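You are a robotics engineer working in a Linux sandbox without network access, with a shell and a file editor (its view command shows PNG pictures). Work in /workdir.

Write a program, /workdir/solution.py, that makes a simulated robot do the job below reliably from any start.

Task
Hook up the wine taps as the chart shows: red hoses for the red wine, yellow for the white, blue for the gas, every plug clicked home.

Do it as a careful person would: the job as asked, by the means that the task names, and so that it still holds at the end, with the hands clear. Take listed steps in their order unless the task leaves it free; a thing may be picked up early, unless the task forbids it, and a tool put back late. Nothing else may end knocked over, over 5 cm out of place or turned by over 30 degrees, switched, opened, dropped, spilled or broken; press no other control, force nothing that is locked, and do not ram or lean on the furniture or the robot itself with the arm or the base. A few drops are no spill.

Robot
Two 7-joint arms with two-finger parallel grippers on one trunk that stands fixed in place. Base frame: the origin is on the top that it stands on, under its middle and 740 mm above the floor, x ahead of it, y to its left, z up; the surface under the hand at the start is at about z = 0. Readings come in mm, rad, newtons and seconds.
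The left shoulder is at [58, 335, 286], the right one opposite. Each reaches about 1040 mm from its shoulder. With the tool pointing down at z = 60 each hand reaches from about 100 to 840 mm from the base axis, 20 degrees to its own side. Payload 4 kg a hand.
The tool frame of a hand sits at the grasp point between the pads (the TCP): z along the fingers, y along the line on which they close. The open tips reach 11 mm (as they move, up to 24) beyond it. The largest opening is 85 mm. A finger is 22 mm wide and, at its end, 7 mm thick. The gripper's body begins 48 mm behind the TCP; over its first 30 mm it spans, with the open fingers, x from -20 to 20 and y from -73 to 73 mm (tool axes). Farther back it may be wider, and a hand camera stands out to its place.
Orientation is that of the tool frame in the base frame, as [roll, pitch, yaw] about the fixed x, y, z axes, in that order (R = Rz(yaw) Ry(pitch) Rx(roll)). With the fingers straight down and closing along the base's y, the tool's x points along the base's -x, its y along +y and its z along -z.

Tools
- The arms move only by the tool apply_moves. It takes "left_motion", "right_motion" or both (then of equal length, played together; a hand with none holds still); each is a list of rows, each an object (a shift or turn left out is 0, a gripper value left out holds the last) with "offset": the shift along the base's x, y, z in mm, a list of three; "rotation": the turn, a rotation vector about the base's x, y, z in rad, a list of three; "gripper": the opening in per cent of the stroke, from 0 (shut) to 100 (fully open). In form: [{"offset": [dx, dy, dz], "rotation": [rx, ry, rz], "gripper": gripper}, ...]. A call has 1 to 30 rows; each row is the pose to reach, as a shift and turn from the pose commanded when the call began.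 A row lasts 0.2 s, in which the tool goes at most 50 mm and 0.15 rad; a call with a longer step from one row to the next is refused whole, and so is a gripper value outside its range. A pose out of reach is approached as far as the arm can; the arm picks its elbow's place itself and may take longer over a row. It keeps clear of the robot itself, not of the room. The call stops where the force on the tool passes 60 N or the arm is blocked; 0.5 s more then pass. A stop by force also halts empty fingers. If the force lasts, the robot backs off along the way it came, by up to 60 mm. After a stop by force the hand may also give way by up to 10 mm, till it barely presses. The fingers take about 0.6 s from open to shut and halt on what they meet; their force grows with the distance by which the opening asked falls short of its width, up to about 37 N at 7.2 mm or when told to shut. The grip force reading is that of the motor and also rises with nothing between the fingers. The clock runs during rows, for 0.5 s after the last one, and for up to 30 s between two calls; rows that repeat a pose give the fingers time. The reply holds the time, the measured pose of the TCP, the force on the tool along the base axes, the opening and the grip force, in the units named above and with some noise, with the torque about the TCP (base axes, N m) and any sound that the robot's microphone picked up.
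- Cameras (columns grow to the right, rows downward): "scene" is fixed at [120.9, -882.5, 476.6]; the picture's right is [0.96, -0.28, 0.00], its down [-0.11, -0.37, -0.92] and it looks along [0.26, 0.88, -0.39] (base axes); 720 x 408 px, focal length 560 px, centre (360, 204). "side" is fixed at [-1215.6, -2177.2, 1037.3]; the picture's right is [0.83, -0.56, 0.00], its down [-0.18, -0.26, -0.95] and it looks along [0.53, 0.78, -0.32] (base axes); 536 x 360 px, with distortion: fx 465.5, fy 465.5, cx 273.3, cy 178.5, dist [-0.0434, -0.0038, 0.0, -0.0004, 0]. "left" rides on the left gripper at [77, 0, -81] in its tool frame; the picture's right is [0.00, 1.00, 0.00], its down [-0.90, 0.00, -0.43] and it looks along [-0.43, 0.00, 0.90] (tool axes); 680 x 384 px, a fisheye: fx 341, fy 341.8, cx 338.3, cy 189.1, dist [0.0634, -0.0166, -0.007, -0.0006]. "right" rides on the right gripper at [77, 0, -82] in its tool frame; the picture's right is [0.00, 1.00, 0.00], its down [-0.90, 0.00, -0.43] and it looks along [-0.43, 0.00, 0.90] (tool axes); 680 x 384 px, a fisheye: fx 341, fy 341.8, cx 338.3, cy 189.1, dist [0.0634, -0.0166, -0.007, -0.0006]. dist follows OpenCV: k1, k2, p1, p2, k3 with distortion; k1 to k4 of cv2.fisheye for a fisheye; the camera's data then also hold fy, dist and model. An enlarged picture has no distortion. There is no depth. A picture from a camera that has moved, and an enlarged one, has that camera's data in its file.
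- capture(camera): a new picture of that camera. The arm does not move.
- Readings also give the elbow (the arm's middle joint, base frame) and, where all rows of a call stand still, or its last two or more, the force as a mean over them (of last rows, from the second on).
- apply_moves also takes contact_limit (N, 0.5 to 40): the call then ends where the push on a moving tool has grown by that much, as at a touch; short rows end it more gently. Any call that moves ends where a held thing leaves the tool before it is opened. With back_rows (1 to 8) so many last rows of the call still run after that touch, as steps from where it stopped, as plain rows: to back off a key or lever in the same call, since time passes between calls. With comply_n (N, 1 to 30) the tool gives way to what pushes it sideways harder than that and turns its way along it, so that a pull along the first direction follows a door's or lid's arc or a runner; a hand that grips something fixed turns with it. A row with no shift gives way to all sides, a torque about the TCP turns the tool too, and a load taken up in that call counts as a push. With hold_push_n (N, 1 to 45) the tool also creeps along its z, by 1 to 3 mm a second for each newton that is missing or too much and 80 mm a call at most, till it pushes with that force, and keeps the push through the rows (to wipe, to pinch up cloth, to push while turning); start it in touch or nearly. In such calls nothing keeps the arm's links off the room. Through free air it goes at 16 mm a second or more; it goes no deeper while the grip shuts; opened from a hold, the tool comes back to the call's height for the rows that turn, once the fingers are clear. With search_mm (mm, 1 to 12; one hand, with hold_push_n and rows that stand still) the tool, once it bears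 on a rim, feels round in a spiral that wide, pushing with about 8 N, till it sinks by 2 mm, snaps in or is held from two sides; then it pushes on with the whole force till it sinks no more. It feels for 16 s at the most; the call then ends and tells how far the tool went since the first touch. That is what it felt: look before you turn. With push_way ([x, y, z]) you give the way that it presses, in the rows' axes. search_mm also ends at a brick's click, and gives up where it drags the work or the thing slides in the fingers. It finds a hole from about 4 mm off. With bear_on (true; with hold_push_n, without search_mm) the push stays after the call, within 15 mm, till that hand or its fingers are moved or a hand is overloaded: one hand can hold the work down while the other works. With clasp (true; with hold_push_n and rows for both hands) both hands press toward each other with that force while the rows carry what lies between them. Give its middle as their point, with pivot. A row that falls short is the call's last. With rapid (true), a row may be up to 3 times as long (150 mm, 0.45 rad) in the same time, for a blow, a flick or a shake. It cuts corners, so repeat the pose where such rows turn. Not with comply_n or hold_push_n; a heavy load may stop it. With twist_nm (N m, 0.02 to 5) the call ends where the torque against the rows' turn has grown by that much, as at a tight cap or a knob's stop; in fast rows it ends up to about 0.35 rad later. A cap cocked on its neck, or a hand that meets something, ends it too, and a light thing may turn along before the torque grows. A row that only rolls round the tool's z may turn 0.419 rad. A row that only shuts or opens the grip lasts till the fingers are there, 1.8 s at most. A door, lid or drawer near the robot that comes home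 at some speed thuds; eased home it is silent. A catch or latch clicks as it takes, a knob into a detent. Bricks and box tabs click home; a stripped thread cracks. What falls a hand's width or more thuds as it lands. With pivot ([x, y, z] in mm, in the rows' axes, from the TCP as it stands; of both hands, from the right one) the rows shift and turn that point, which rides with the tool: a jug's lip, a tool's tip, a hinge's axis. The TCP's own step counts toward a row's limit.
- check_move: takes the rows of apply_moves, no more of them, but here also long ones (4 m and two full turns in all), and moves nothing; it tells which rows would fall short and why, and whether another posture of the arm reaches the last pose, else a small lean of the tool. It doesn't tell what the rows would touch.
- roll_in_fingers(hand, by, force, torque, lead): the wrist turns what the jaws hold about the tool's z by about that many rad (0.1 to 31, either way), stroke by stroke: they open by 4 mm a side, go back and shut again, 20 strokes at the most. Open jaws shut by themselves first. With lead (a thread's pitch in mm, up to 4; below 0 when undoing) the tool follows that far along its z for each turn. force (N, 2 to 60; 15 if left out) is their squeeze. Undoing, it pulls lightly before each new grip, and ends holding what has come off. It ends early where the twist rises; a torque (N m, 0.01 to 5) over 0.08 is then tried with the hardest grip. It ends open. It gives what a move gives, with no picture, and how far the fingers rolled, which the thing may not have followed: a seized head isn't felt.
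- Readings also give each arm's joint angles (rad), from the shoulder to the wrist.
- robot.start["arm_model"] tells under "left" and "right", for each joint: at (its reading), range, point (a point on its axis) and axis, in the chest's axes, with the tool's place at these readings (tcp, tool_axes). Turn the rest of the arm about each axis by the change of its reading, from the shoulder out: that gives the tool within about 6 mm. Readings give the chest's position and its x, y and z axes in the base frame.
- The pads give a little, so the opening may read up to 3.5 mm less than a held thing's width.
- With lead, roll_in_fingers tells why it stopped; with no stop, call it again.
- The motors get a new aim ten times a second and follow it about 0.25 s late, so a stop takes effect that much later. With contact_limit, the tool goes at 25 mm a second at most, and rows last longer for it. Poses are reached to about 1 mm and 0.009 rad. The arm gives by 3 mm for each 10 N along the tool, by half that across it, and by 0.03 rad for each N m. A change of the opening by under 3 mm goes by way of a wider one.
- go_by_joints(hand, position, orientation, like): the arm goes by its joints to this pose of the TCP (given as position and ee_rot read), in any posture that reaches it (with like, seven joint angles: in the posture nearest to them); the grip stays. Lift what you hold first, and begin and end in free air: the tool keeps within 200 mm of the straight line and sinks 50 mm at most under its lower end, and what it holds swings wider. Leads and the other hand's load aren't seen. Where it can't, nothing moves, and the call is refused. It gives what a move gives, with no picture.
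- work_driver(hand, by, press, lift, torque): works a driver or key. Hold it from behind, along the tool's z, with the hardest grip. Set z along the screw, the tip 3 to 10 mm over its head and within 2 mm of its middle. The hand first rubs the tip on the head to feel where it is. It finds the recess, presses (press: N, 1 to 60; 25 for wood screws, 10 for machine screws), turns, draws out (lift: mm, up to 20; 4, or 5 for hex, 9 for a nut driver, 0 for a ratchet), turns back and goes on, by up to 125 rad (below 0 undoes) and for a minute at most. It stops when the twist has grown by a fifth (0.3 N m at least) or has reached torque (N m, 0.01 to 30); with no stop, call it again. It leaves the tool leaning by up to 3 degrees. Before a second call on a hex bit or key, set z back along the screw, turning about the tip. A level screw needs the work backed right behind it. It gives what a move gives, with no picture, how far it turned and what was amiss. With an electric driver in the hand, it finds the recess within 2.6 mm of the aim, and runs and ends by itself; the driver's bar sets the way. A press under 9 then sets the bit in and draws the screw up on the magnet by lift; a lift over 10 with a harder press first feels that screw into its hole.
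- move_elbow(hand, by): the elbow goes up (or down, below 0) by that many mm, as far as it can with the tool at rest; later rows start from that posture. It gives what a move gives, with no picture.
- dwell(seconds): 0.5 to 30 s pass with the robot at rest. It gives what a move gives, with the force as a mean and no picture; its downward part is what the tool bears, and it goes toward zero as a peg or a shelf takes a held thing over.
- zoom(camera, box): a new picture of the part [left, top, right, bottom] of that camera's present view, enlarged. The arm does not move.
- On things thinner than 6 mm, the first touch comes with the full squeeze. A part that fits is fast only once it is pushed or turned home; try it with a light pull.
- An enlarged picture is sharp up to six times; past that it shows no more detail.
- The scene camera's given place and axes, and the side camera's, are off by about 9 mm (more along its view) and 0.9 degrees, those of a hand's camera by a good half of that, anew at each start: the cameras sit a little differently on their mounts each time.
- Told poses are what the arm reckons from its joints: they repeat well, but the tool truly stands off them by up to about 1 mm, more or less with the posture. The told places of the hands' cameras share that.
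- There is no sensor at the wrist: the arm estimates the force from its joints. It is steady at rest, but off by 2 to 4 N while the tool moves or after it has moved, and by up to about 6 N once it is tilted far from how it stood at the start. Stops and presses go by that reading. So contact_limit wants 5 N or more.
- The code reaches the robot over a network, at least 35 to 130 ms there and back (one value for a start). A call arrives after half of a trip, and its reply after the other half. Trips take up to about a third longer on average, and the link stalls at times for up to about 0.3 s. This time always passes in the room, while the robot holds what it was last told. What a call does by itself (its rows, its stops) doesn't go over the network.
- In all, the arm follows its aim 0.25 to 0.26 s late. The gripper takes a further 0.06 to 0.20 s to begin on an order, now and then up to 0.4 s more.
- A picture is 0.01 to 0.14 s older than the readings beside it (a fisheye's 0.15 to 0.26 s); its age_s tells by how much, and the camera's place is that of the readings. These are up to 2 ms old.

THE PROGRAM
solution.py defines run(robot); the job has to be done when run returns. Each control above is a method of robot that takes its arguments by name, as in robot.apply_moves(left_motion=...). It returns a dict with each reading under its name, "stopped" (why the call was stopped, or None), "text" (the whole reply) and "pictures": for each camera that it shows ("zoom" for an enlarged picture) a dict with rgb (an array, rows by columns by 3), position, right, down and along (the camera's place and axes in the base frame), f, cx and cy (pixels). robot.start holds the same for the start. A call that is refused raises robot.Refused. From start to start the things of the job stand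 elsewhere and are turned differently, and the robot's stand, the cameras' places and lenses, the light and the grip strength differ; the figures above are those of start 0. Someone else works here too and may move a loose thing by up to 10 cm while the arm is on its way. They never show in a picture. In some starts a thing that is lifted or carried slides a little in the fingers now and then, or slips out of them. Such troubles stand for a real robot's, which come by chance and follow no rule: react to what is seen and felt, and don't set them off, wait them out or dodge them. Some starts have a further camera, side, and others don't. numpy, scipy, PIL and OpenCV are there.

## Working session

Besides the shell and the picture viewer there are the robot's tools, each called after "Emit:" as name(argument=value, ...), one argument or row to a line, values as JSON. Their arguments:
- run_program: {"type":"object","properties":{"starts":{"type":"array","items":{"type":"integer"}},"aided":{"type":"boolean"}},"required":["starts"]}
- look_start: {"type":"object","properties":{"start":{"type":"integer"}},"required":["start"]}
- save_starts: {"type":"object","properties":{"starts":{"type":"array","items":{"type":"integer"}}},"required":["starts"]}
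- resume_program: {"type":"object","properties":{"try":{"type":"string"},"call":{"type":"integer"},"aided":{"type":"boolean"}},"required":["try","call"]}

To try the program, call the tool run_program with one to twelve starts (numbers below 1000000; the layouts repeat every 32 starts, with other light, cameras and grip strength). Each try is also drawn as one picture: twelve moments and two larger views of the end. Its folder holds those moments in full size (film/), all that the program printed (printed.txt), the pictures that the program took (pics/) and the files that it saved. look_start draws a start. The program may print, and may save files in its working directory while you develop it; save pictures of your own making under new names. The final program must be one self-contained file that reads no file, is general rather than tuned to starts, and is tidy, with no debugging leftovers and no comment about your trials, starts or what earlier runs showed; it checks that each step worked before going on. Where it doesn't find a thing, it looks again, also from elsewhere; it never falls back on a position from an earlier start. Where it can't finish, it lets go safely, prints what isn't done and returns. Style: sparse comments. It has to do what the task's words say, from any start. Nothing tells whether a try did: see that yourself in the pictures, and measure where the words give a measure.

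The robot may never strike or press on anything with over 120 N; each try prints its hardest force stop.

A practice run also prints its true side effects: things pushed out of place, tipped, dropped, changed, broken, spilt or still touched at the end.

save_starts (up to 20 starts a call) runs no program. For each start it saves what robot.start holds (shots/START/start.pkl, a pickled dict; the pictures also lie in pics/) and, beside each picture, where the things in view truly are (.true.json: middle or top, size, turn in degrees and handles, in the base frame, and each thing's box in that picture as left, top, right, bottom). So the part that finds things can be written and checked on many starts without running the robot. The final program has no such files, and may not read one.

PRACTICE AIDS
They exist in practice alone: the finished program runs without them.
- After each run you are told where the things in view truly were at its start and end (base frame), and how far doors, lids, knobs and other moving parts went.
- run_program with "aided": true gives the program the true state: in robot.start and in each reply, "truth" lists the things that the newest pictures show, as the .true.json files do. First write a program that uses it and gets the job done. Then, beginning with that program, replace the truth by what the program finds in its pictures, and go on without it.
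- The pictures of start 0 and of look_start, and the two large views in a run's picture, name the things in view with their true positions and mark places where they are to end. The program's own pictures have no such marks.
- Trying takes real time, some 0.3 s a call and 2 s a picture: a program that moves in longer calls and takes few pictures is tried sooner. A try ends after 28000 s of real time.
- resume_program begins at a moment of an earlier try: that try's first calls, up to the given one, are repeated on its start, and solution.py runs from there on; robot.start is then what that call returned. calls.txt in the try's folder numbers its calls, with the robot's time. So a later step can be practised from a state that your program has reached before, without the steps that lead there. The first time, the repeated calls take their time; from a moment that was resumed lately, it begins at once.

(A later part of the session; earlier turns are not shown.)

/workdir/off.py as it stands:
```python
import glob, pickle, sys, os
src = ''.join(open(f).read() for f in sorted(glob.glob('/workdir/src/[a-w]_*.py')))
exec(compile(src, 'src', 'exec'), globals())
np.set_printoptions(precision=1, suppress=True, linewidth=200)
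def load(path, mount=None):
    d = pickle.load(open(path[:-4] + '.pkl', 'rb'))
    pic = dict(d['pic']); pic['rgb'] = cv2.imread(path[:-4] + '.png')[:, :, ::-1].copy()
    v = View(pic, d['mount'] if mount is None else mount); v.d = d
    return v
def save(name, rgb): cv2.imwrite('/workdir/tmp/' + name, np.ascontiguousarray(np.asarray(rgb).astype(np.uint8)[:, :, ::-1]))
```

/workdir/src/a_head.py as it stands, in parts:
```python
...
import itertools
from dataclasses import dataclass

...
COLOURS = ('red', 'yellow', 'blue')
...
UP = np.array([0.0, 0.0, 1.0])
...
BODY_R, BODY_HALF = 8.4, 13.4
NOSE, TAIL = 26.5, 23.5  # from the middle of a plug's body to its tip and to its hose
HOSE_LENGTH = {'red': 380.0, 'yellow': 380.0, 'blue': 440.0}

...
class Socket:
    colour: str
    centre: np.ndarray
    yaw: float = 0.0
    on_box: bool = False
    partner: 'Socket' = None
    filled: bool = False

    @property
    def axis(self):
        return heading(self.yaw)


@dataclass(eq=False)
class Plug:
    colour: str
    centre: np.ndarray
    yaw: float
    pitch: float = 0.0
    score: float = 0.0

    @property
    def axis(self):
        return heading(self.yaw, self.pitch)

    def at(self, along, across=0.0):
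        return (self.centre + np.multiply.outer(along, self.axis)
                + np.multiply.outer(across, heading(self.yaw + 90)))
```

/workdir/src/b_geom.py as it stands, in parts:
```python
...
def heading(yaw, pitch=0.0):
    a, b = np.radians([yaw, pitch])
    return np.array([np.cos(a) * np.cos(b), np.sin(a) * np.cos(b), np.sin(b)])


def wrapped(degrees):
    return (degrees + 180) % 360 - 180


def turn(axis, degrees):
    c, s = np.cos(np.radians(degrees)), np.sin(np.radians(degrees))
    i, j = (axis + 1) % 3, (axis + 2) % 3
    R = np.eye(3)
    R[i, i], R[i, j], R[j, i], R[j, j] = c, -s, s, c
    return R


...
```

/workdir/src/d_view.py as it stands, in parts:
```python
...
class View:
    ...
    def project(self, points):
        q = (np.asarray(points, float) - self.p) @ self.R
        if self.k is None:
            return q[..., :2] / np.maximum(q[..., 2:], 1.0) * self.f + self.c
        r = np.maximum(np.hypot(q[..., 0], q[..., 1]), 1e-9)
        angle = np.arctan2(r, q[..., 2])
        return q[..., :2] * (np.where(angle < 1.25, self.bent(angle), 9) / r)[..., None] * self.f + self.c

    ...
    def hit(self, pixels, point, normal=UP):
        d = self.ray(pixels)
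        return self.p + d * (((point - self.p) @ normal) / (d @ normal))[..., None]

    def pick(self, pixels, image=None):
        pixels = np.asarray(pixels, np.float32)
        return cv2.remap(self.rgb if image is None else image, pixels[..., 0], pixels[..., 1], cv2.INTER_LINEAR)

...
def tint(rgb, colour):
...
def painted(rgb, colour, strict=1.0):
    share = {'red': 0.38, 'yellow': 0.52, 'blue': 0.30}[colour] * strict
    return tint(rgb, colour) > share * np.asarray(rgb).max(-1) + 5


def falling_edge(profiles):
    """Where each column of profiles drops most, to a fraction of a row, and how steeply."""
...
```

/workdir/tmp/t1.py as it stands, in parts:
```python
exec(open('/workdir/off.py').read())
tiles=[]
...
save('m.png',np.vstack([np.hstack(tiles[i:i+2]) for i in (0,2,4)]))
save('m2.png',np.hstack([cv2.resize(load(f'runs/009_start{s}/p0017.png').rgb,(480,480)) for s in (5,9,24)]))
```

View /workdir/tmp/m.png

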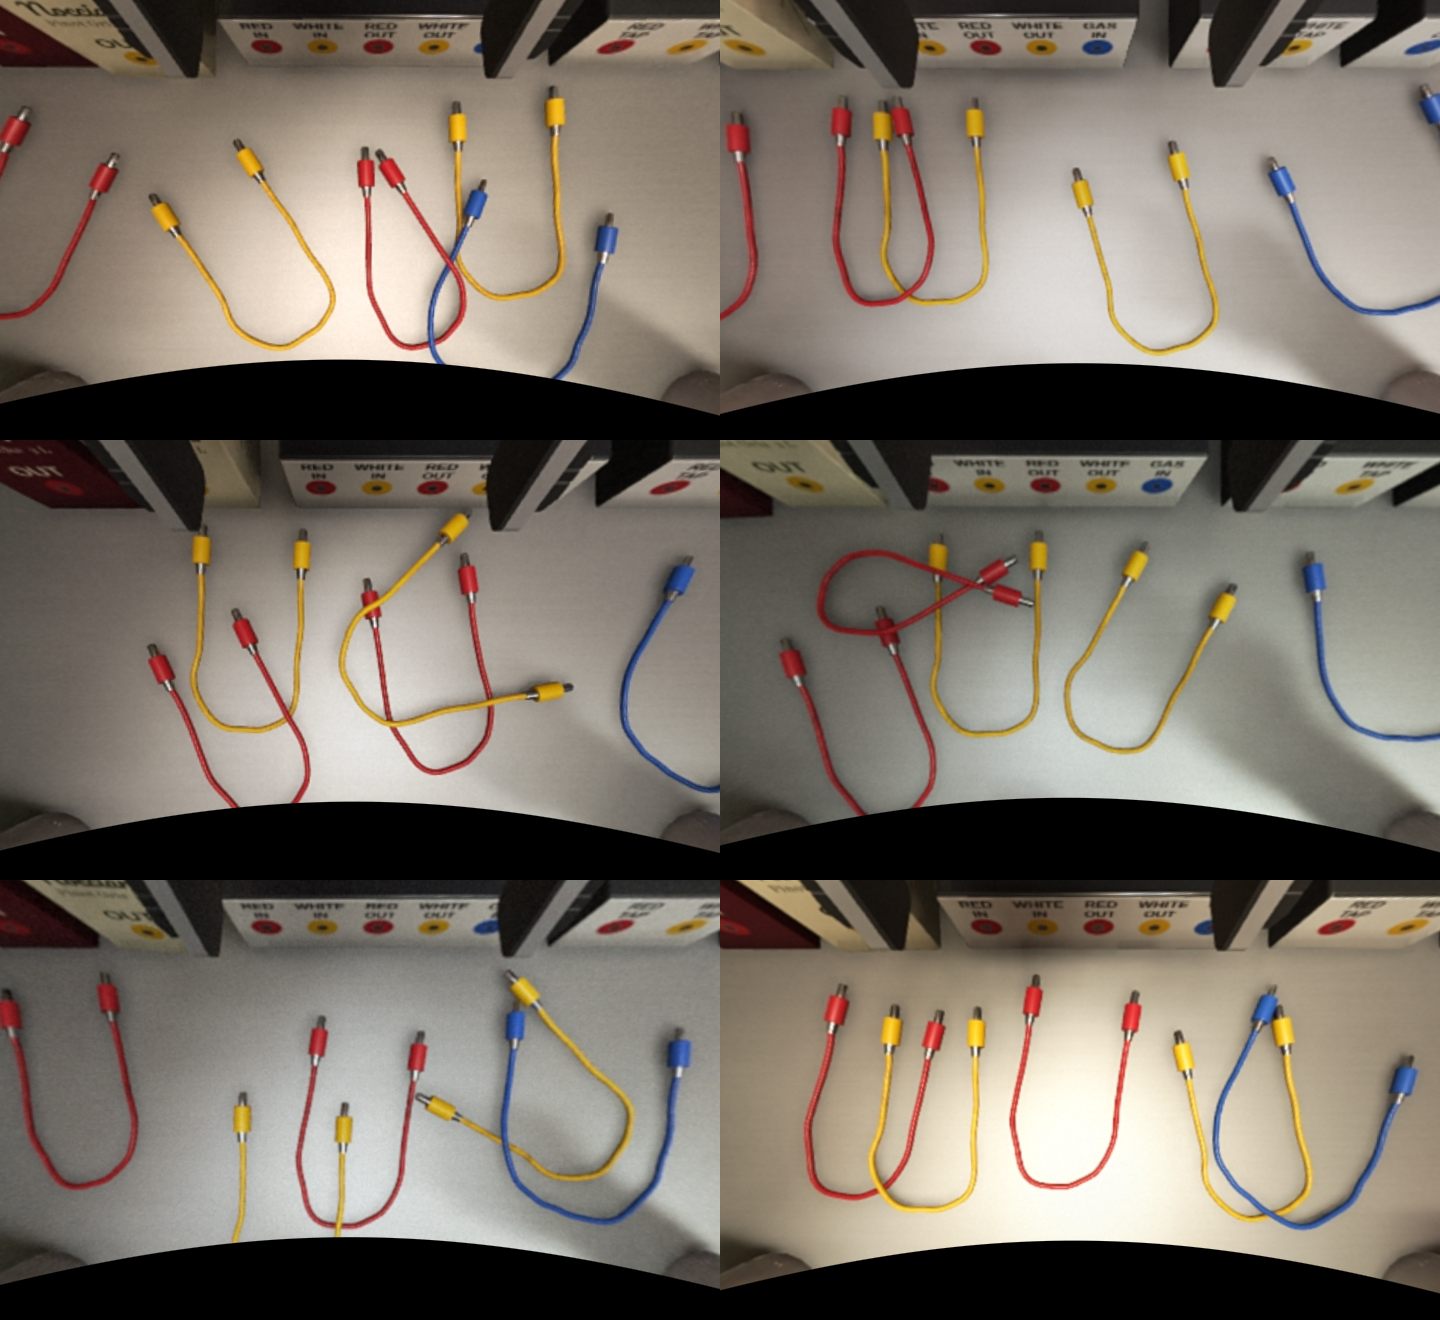

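View /workdir/tmp/m2.png

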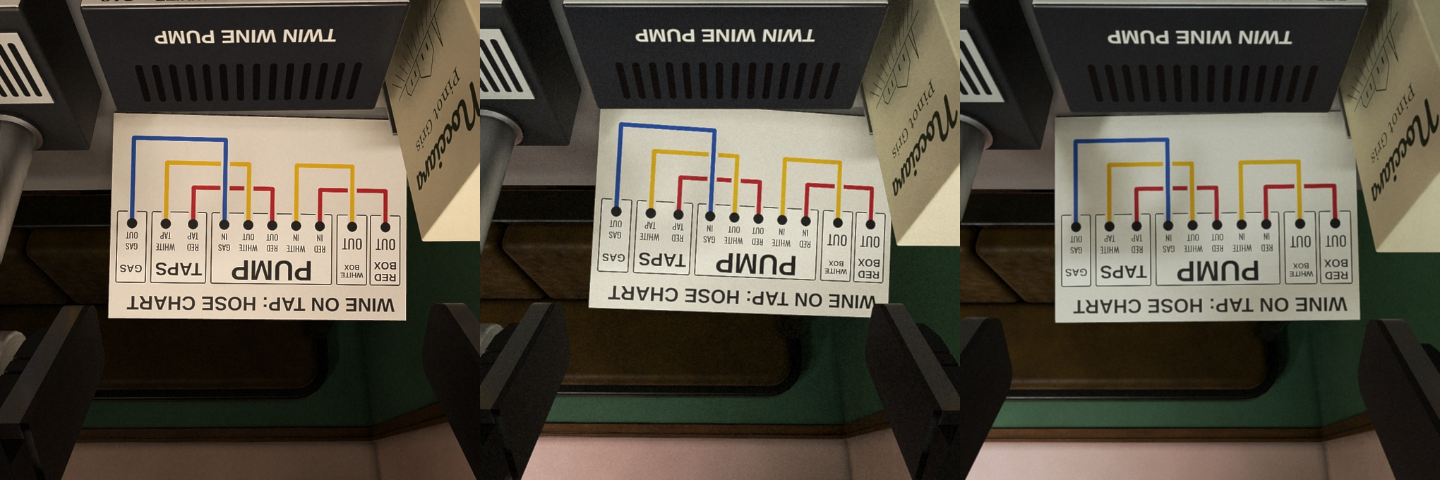

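```bash
cd /workdir && python3 - <<'EOF'
p='src/a_head.py'; s=open(p).read()
s=s.replace("""    pitch: float = 0.0
    score: float = 0.0
""","""    pitch: float = 0.0
    socket: Socket = None
    mate: 'Plug' = None
    hose: np.ndarray = None
""")
s=s.replace("""    @property
    def axis(self):
        return heading(self.yaw)

""","""    @property
    def axis(self):
        return heading(self.yaw)

    def plug(self, out=0.0):
        \"\"\"The plug as it sits in this socket, or so far out of it.\"\"\"
        return Plug(self.colour, self.centre - (BODY_HALF + out) * self.axis, self.yaw, socket=self)

""",1)
open(p,'w').write(s)
EOF
cat >> src/e_sockets.py <<'EOF'

def read_chart(view, colours):
    """The pairs of places that the chart's lines join, counted from the left, or None."""
    paper = ndimage.median_filter(view.rgb[::4, ::4], (9, 9, 1)).astype(np.float32)
    bright = paper.min(-1) > 0.55 * np.percentile(paper.min(-1), 95)
    on_paper = cv2.resize(bright.astype(np.uint8), view.rgb.shape[1::-1]) > 0
    ends = []
    for colour in COLOURS:
        ink = ndimage.binary_opening(painted(view.rgb, colour) & on_paper)
        labels, count = ndimage.label(ndimage.distance_transform_edt(~ink) < 14)
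        for label in range(1, count + 1):
            rows, columns = np.nonzero(ink & (labels == label))
            if np.ptp(columns) > 45 and np.ptp(rows) > 20 and len(rows) < 0.45 * np.ptp(columns) * np.ptp(rows):
                middle = (columns.min() + columns.max()) / 2
                for leg in (columns < middle, columns >= middle):
                    ends.append((-columns[leg][rows[leg].argmax()], colour, label))
    lines = [end[1:] for end in sorted(ends)]
    if [colour for colour, _ in lines] != colours:
        return None
    return [(i, j) for i, j in itertools.combinations(range(len(lines)), 2) if lines[i] == lines[j]]

EOF
cat > src/f_plugs.py <<'EOF'

# ---------------------------------------------------------------- plugs and hoses

def patch(alongs, acrosses):
    return np.array(list(itertools.product(alongs, acrosses)), float)


class Top:
    """A picture laid flat on the table, a cell to the mm."""

    def __init__(self, view, middle, half):
        self.view = view
        self.corner = np.asarray(middle[:2]) - half
        cells = np.moveaxis(np.mgrid[:2 * half[0], :2 * half[1]], 0, -1) + self.corner
        pixels = view.project(np.dstack([cells, np.full(cells.shape[:2], BODY_R)]))
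        self.unseen = ((pixels < 1) | (pixels > np.array(view.rgb.shape[1::-1]) - 2)).any(-1)
        self.unseen[[0, -1]] = self.unseen[:, [0, -1]] = True
        rgb = view.pick(pixels, cv2.GaussianBlur(view.rgb, (0, 0), 0.6))
        self.paint = {colour: painted(rgb, colour) & ~self.unseen for colour in COLOURS}
        self.any_paint = np.any(list(self.paint.values()), 0)

    def read(self, image, points):
        cell = np.clip(np.rint(points[..., :2] - self.corner).astype(int), 0, np.array(image.shape) - 1)
        return image[cell[..., 0], cell[..., 1]]

    def flat(self, points):
        return self.view.hit(self.view.project(points), BODY_R * UP)[..., :2]

    def plugs(self, colour):
        """Thick bodies of a colour with a bare nose ahead and a bare ferrule and hose behind."""
        own = self.paint[colour]
        covered = np.where(own, 1.0, 0.6 * ndimage.binary_closing(self.any_paint, iterations=2))
        hose = np.maximum(ndimage.binary_dilation(own), 0.5 * (self.any_paint | self.unseen))
        share = ndimage.uniform_filter(own.astype(np.float32), 15)
        places = np.argwhere((share > 0.5) & (ndimage.uniform_filter(own.astype(np.float32), 45) < 0.7))
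        places = places[places.sum(1) % 2 == 0] + self.corner
        parts = [(1.0, covered, patch(np.linspace(-11, 11, 7), np.linspace(-6.5, 6.5, 4))),
                 (-0.5, own, patch(np.linspace(-11, 11, 4), (-12, 12))),
                 (-0.5, own, patch((17, 21), (-6, -2, 2, 6))),
                 (-0.5, own, patch((-17, -20), (-6, -2, 2, 6))),
                 (0.5, hose, patch(np.linspace(-27, -45, 7), (0,)))]
        yaws = np.arange(-180, 180, 4.0)
        scores = np.zeros((len(places), len(yaws)))
        for k, yaw in enumerate(yaws):
            for weight, image, spots in parts:
                scores[:, k] += weight * self.read(image, places[:, None] + spots @ turn(2, yaw)[:2, :2].T).mean(1)
        found = []
        while scores.size and scores.max() > 0.95:
            i, k = np.unravel_index(scores.argmax(), scores.shape)
            distance = np.linalg.norm(places - places[i], axis=1)
            alike = (scores > scores[i, k] - 0.06) & (distance < 6)[:, None] & (abs(wrapped(yaws - yaws[k])) < 25)
            rows, columns = np.nonzero(alike)
            yaw = wrapped(yaws[k] + wrapped(yaws[columns] - yaws[k]).mean())
            found.append((scores[i, k], Plug(colour, np.append(places[rows].mean(0), BODY_R), yaw)))
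            scores[distance < 14] = 0
        return found

    def trace(self, plug, others):
        """Follow the hose back from a plug: the cost and the line of the best way to each other plug."""
        own = self.paint[plug.colour]
        off_middle = np.clip(1 - ndimage.distance_transform_edt(own) / 2.5, 0, 1)
        hidden = self.unseen | ndimage.binary_dilation(self.any_paint & ~own, iterations=2)
        miss = np.where(own, 0.4 * off_middle, np.where(hidden, 0.4, 1.5))
        bends = np.array([-20, -11, -4, 0, 4, 11, 20])
        tails = [self.flat(other.at(-TAIL)) for other in others]
        yaws = plug.yaw + 180 + np.tile([-10.0, 0, 10], 3)
        lines = self.flat(plug.at(np.full(9, -TAIL), np.repeat([-2.0, 0, 2], 3)))[:, None]
        costs, best = np.zeros(9), {}
        for step in range(1, 115):
            parent = np.repeat(np.arange(len(costs)), len(bends))
            bend = np.tile(bends, len(costs))
            yaws = yaws[parent] + bend
            tips = lines[parent, -1] + 5 * np.column_stack([np.cos(np.radians(yaws)), np.sin(np.radians(yaws))])
            costs = costs[parent] + self.read(miss, tips) + (bend / 22) ** 2
            order = np.argsort(costs)
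            key = np.rint(np.column_stack([tips / 2, yaws / 7])[order]) @ [1e6, 1e3, 1]
            keep = order[np.sort(np.unique(key, return_index=True)[1])[:500]]
            yaws, costs = yaws[keep], costs[keep]
            lines = np.concatenate([lines[parent[keep]], tips[keep, None]], 1)
            for other, tail in zip(others, tails):
                there = (np.linalg.norm(lines[:, -1] - tail, axis=1) < 6) & (abs(wrapped(yaws - other.yaw)) < 30)
                if there.any():
                    k = there.argmax()
                    cost = costs[k] + max(0, abs(5 * step - HOSE_LENGTH[plug.colour]) - 45) / 8
                    if other not in best or cost < best[other][0]:
                        best[other] = cost, lines[k]
        return best


def pair_up(tops, ends):
    """Tell which of the plugs of one colour share a hose."""
    ways = {}
    for plug in ends:
        for top in tops:
            if abs(plug.centre[1] - top.view.p[1]) < 280:
                for other, way in top.trace(plug, [end for end in ends if end is not plug]).items():
                    if way[0] < ways.get((plug, other), (HOPELESS,))[0]:
                        ways[plug, other], ways[other, plug] = way, (way[0], way[1][::-1])

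    def pairs(order):
        return list(zip(order[::2], order[1::2]))

    best = min(itertools.permutations(ends), key=lambda o: sum(ways.get(p, (HOPELESS,))[0] for p in pairs(o)))
    untraced = [pair for pair in pairs(best) if pair not in ways]
    for a, b in pairs(best):
        if (a, b) in ways:
            a.mate, b.mate, a.hose, b.hose = b, a, ways[a, b][1], ways[b, a][1]
        elif len(untraced) == 1 and len(ends) == PLUGS[a.colour]:
            a.mate, b.mate = b, a
    return ways


def rims(plug):
    a = np.arange(48) * np.pi / 24
    side = heading(plug.yaw + 90)
    rim = BODY_R * (np.outer(np.cos(a), side) + np.outer(np.sin(a), np.cross(plug.axis, side)))
    return np.concatenate([plug.at(-BODY_HALF) + rim, plug.at(BODY_HALF) + rim])


def outline_edges(view, plug, reach):
    """Where the plug's colour ends, sought across the outline that its body should have."""
    hull = cv2.convexHull(view.project(rims(plug)).astype(np.float32))[:, 0]
    hull = np.vstack([hull, hull[:1]])
    arc = np.append(0, np.cumsum(np.linalg.norm(np.diff(hull, axis=0), axis=1)))
    points = np.column_stack([np.interp(np.linspace(0, arc[-1], 90, False), arc, c) for c in hull.T])
    normals = (np.roll(points, -1, 0) - np.roll(points, 1, 0))[:, ::-1] * [1, -1]
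    normals /= np.linalg.norm(normals, axis=1)[:, None]
    normals *= np.sign(((points - points.mean(0)) * normals).sum())
    scale = view.f[0] / np.linalg.norm(plug.centre - view.p)
    steps = np.arange(-reach, reach, 0.1) * scale
    rgb = view.pick(points + steps[:, None, None] * normals)
    row, steep = falling_edge(tint(rgb, plug.colour) / (rgb.max(-1) + 25.0))
    edges = points + np.interp(row, np.arange(len(steps)), steps)[:, None] * normals
    return edges[steep > 0.3 * np.percentile(steep, 75)], scale


def fit_plug(views, plug, give=1.0):
    """Fit the body's outline in close pictures; returns the plug so found and the share that fits."""
    ways = np.column_stack([f(np.arange(120) * np.pi / 60) for f in (np.cos, np.sin)])
    start = np.array([*plug.centre, plug.yaw, plug.pitch])
    prior = np.array([0.02, 0.02, 0.4 / give, 0.02, 0.12 / give])

    def placed(v):
        return replace(plug, centre=v[:3], yaw=v[3], pitch=v[4])

    def misfit(v):
        gaps = [(edges @ ways.T - (view.project(rims(placed(v))) @ ways.T).max(0)).max(1) / scale
                for view, (edges, scale) in zip(views, sights)]
        return np.concatenate([*gaps, prior * (v - start)])

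    v = start
    for reach, slack in ((6.0, 1.0), (3.5, 0.4), (2.0, 0.25)):
        sights = [outline_edges(view, placed(v), reach) for view in views]
        fit = least_squares(misfit, v, loss='cauchy', f_scale=slack, diff_step=1e-4, max_nfev=25)
        v = fit.x
    return placed(v), (np.abs(fit.fun[:-5]) < 0.6).sum() / (90 * len(views))

EOF
python3 - <<'EOF'
p='/workdir/src/a_head.py'; s=open(p).read()
s=s.replace("from dataclasses import dataclass","from dataclasses import dataclass, replace")
s=s.replace("HOSE_LENGTH =","PLUGS = {'red': 4, 'yellow': 4, 'blue': 2}\nHOPELESS = 45.0  # cost of a traced line that is no hose\nHOSE_LENGTH =")
open(p,'w').write(s)
EOF
cat > tmp/t3.py <<'EOF'
exec(open('/workdir/off.py').read())
import time
cols=['red','yellow','red','yellow','red','yellow','blue','red','yellow','blue']
for s in (5,8,9,10,14,15,16,23,24):
    print(s, read_chart(load(f'runs/009_start{s}/p0017.png'),cols))
    t=time.time()
    views=[load(f'runs/009_start{s}/p00{n}.png') for n in (37,40,43)]
    tops=[Top(v,(240,v.p[1]),np.array([220,400])) for v in views]
    T={}
    for v in views:
        for q in v.d['truth']:
            if 'plug' in q['name']: T[tuple(q['centre'])]=q
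    out=[];ends=[]
    for c in COLOURS:
        f=[(sc-abs(p.centre[1]-tp.view.p[1])/1000,sc,p) for tp in tops for sc,p in tp.plugs(c)]
        f.sort(key=lambda a:-a[0]); keep=[]
        for _,sc,p in f:
            if all(np.linalg.norm(p.centre-k.centre)>14 for k in keep):
                keep.append(p)
                q=min(T.values(),key=lambda q:np.linalg.norm(q['centre']-p.centre)); e=p.centre-(q['centre']-1.5*heading(q['yaw']+90))
                out.append(f"{c[0]}{sc:.2f}/{np.hypot(*e[:2]):.1f}/{wrapped(p.yaw-q['yaw']-90):.0f}")
        t1=time.time(); w=pair_up(tops,keep); ends+=keep
        out.append('['+' '.join(f"{keep.index(a)}-{keep.index(b)}:{v[0]:.0f},{5*len(v[1])}{'*' if a.mate is b else ''}" for (a,b),v in w.items() if keep.index(a)<keep.index(b))+']')
    print('  ',' '.join(out), round(time.time()-t,1))
EOF
python3 tmp/t3.py
```

```text
Still running in the background as job /tmp/bash_jobs.1000/dc33d07a9b9e (pid 2149).
```

```bash
cat /tmp/bash_jobs.1000/dc33d07a9b9e/stdout /tmp/bash_jobs.1000/dc33d07a9b9e/stderr | head -30; top -bn1 | head -12; nproc
```

```text
top - 16:34:17 up  1:11,  0 users,  load average: 1.09, 0.91, 0.50
Tasks: 83 total, 2 running, 81 sleep, 0 d-sleep, 0 stopped, 0 zombie
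%Cpu(s): 47.6 us,  0.0 sy,  0.0 ni, 47.6 id,  2.4 wa,  0.0 hi,  0.0 si,  2.4 st 
MiB Mem :   3984.7 total,   3548.4 free,    414.1 used,    243.3 buff/cache     
MiB Swap:      0.0 total,      0.0 free,      0.0 used.   3570.7 avail Mem 

  PID USER      PR  NI    VIRT    RES    SHR S  %CPU  %MEM     TIME+ COMMAND
 2156 agent     20   0  596328 127072  55188 R  99.2   3.1   9:52.28 python3.13
    1 root      10 -10   65508  13304   9920 S   0.0   0.3   0:11.97 process_a+
    2 root      20   0       0      0      0 S   0.0   0.0   0:00.00 kthreadd
    3 root      20   0       0      0      0 S   0.0   0.0   0:00.00 pool_work+
    4 root       0 -20       0      0      0 I   0.0   0.0   0:00.00 kworker/R+
2
```

```bash
kill -- -$(cat /tmp/bash_jobs.1000/dc33d07a9b9e/pid); cd /workdir; timeout 40 python3 -u -X faulthandler -c "
import faulthandler; faulthandler.dump_traceback_later(20, exit=True)
exec(open('tmp/t3.py').read())" 2>&1 | cut -c1-400 | head -20
```

```text
5 [(0, 2), (1, 3), (4, 7), (5, 8), (6, 9)]
Timeout (0:00:20)!
Thread 0x00007fccf6927780 (most recent call first):
  File "src", line 531 in pairs
  File "src", line 533 in <lambda>
  File "src", line 533 in pair_up
  File "<string>", line 22 in <module>
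  File "<string>", line 3 in <module>
```

```bash
cd /workdir; sed -i 's/t1=time.time(); w=pair_up(tops,keep)/keep=keep[:PLUGS[c]]; w=pair_up(tops,keep)/; s/out.append(f"{c\[0\]}{sc:.2f}\//out.append((f"{p.centre[:2]}" if np.hypot(*e[:2])>9 else "")+f"{c[0]}{sc:.2f}\//' tmp/t3.py; timeout 300 python3 -u tmp/t3.py 2>&1 | cut -c1-900 | head -8
```

```text
5 [(0, 2), (1, 3), (4, 7), (5, 8), (6, 9)]
   r1.50/0.8/0 r1.50/1.0/1 r1.50/1.1/-1 r1.50/0.8/2 [450.  390.9]r1.31/104.7/128 [428.8 355.2]r1.12/80.6/-148 [429.  372.9]r1.12/80.7/-168 [430.5 340.4]r1.05/85.4/-148 [449.5 298.4]r0.97/120.7/-106 [431.8 387.5]r1.12/86.2/-138 [439.  407.6]r1.06/100.0/156 [311.5 378.1]r1.00/39.5/-156 [240.3 416.6]r0.97/120.1/-23 [0-2:6,365* 1-3:4,365*] y1.50/2.1/1 y1.46/0.4/-2 y1.50/1.3/-2 y1.50/2.6/1 [225.  184.2]y1.01/48.2/-146 [0-2:8,375* 1-3:6,370*] b1.50/0.3/-1 b1.50/0.4/-1 [] 3.4
8 [(0, 2), (1, 3), (4, 7), (5, 8), (6, 9)]
   r1.50/0.9/1 r1.50/1.3/-1 r1.50/1.0/1 r1.50/1.4/2 [425.5 403.3]r1.06/93.6/174 [444.9 532.2]r1.12/130.3/165 [409.5 480.8]r1.02/75.9/-135 [449.3 553.3]r1.03/146.5/-158 [305.  354.2]r0.97/37.9/-155 [196.  184.5]r1.00/161.8/-73 [0-1:4,370* 2-3:4,370*] y1.50/0.6/0 y1.50/0.7/-1 y1.50/0.5/1 y1.50/0.7/-2 [0-3:6,365* 1-2:6,375*] b1.50/0.4/0 b1.50/1.0/-1 [0-1:6,410*] 2.9
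9 [(0, 2), (1, 3), (4, 7), (5, 8), (6, 9)]
   r1.50/0.5/0 r1.50/0.9/-1 r1.50/1.3/0 r1.50/0.8/2 [448.7 350.7]r1.21/132.9/151 [379.  332.5]r1.12/61.0/-170 [377.4 356.8]r1.12/71.6/162 [380. 296.]r1.05/60.7/-177 [415.1 342.6]r1.07/98.5/168 [414. 380.]r1.10/92.2/23 [382. 380.]r1.09/63.2/146 [450.9 306.2]r0.99/129.5/-129 [415.5 365.5]r1.03/99.6/19 [446.1 393.3]r1.04/120.1/86 [446.1 415.9]r1.08/118.7/-78 [410.5 416.6]r1.06/83.1/-119 [380.3 400. ]r1.04/54.1/-152 [288.  414.6]r0.96/39.6/165 [0-2:5,370* 1-3:6,375*] y1.50/0.3/-0 y1.50/1.1/-0 y1.50/0.6/1 y1.50/1.9/-1 [ 175. -127.]y1.14/68.4/81 [0-3:5,370* 1-2:6,375*] b1.50/0.9/2 b1.50/1.0/-2 [ 205.9 -126.6]b1.02/38.3/176 [0-1:6,410*] 3.1
10 [(0, 2), (1, 3), (4, 7), (5, 8), (6, 9)]
   r1.50/0.6/-1 r1.50/0.4/-0 r1.50/0.6/-0 r1.50/0.2/0 [424.5 420.2]r1.02/135.1/-131 [0-3:5,375* 1-2:4,370*] y1.50/1.4/1 y1.50/0.5/0 y1.50/0.8/-1 y1.44/1.7/2 [189.   54.2]y1.00/81.4/-176 [228.  177.2]y1.00/37.5/164 [0-1:5,370* 0-2:10,440 1-3:12,325 2-3:5,370*] b1.50/1.3/-0 b1.50/1.5/-3 [0-1:4,415*] 3.1
```

```bash
cd /workdir; python3 - <<'EOF'
p='/workdir/src/a_head.py'; s=open(p).read()
s=s.replace("{'red': 380.0, 'yellow': 380.0, 'blue': 440.0}","{'red': 370.0, 'yellow': 370.0, 'blue': 410.0}")
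open(p,'w').write(s)
p='/workdir/src/f_plugs.py'; s=open(p).read()
s=s.replace("""parts = [(1.0, covered, patch(np.linspace(-11, 11, 7), np.linspace(-6.5, 6.5, 4))),""","""parts = [(1.6, covered, patch(np.linspace(-11, 11, 7), np.linspace(-6.5, 6.5, 4))),""")
s=s.replace("scores.max() > 0.95","scores.max() > 1.55")
s=s.replace("scores[i, k] - 0.06","scores[i, k] - 0.08")
open(p,'w').write(s)
EOF
sed -i 's/for sc,p in tp.plugs(c)\]/for sc,p in tp.plugs(c) if p.centre[0]<views[0].d["sockets"][0][1][0]]/; s/^    print(s, read_chart.*/    print(s, read_chart(load(f"runs\/009_start{s}\/p0017.png"),cols)==[(0, 2), (1, 3), (4, 7), (5, 8), (6, 9)],end="")/' tmp/t3.py;  timeout 300 python3 -u tmp/t3.py 2>&1 | cut -c1-600
```

```text
5 True   r2.10/0.8/0 r2.10/1.0/2 r2.10/1.1/-1 r2.10/0.8/2 [0-2:6,365* 1-3:3,365*] y2.10/2.0/1 y2.04/0.4/-2 y2.10/1.3/-2 y2.10/2.6/1 [0-2:8,375* 1-3:6,370*] b2.10/0.3/-1 b2.10/0.4/-1 [] 3.6
8 True   r2.10/0.9/0 r2.10/1.3/-1 r2.10/1.0/1 r2.10/1.3/3 [0-1:4,370* 2-3:5,370*] y2.10/0.6/0 y2.10/0.7/-1 y2.10/0.5/1 y2.10/0.7/-2 [0-3:6,365* 1-2:6,375*] b2.10/0.4/0 b2.10/1.0/-2 [0-1:6,410*] 3.2
9 True   r2.10/0.4/-0 r2.10/0.9/-1 r2.10/1.3/0 r2.10/0.8/2 [0-2:5,370* 1-3:6,375*] y2.10/0.3/-0 y2.10/1.1/-0 y2.10/0.6/1 y2.10/1.7/0 [0-3:5,370* 1-2:6,375*] b2.10/1.2/1 b2.10/1.0/-1 [0-1:6,410*] 3.4
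10 True   r2.10/0.6/-1 r2.10/0.4/-0 r2.10/0.6/-0 r2.10/0.2/0 [0-3:5,375* 1-2:4,370*] y2.10/1.4/1 y2.10/0.5/0 y2.10/0.8/-1 y2.04/1.2/2 [0-1:5,370* 0-2:11,440 1-3:11,325 2-3:5,370*] b2.10/1.3/-0 b2.10/1.5/-3 [0-1:4,415*] 3.4
14 True   r2.10/1.0/1 r2.10/0.4/1 r2.10/0.6/-1 r2.10/1.9/-2 [0-3:5,370* 1-2:5,370*] y2.10/0.6/1 y2.10/0.5/-0 y2.10/0.2/2 y2.10/0.2/3 [0-3:7,370* 1-2:6,375*] b2.10/1.3/-1 b2.10/0.7/0 [0-1:6,415*] 3.4
15 True   r2.10/0.9/1 r2.10/2.2/0 r2.10/1.9/1 r1.78/3.0/0 [0-1:10,365* 2-3:6,370*] y2.10/1.4/1 y2.10/1.6/-0 y2.10/1.3/-1 y2.10/1.5/0 [0-3:4,390* 1-2:5,375*] b2.10/0.7/1 b2.10/0.7/-3 [0-1:5,410*] 3.6
16 True   r2.10/1.2/0 r2.10/0.7/1 r2.10/0.9/3 r2.10/1.0/1 [0-2:4,375*] y2.10/1.4/-1 y2.10/0.7/-1 y2.10/1.2/1 y2.10/0.7/2 [0-2:4,370* 1-3:11,360*] b2.10/0.7/-1 b2.10/0.6/-5 [0-1:8,410*] 3.2
23 True   r2.10/1.0/0 r2.10/0.3/-1 r2.10/1.0/-0 r2.10/0.6/2 [0-3:4,375* 1-2:6,370*] y2.10/1.5/0 y2.04/1.1/1 y2.10/1.6/0 y2.10/0.3/0 [0-2:7,365*] b2.10/1.6/0 b2.10/1.8/-2 [0-1:4,410*] 3.3
24 True   r2.10/2.4/-1 r2.04/1.9/-1 r2.04/3.1/-180 r1.98/0.7/177 [2-3:5,375*] y2.10/2.9/1 y2.10/3.1/-0 y2.10/2.3/2 y2.04/3.9/2 [0-3:5,375* 1-2:6,370*] b2.10/2.2/-0 b2.10/3.0/-2 [0-1:5,410*] 3.4
```

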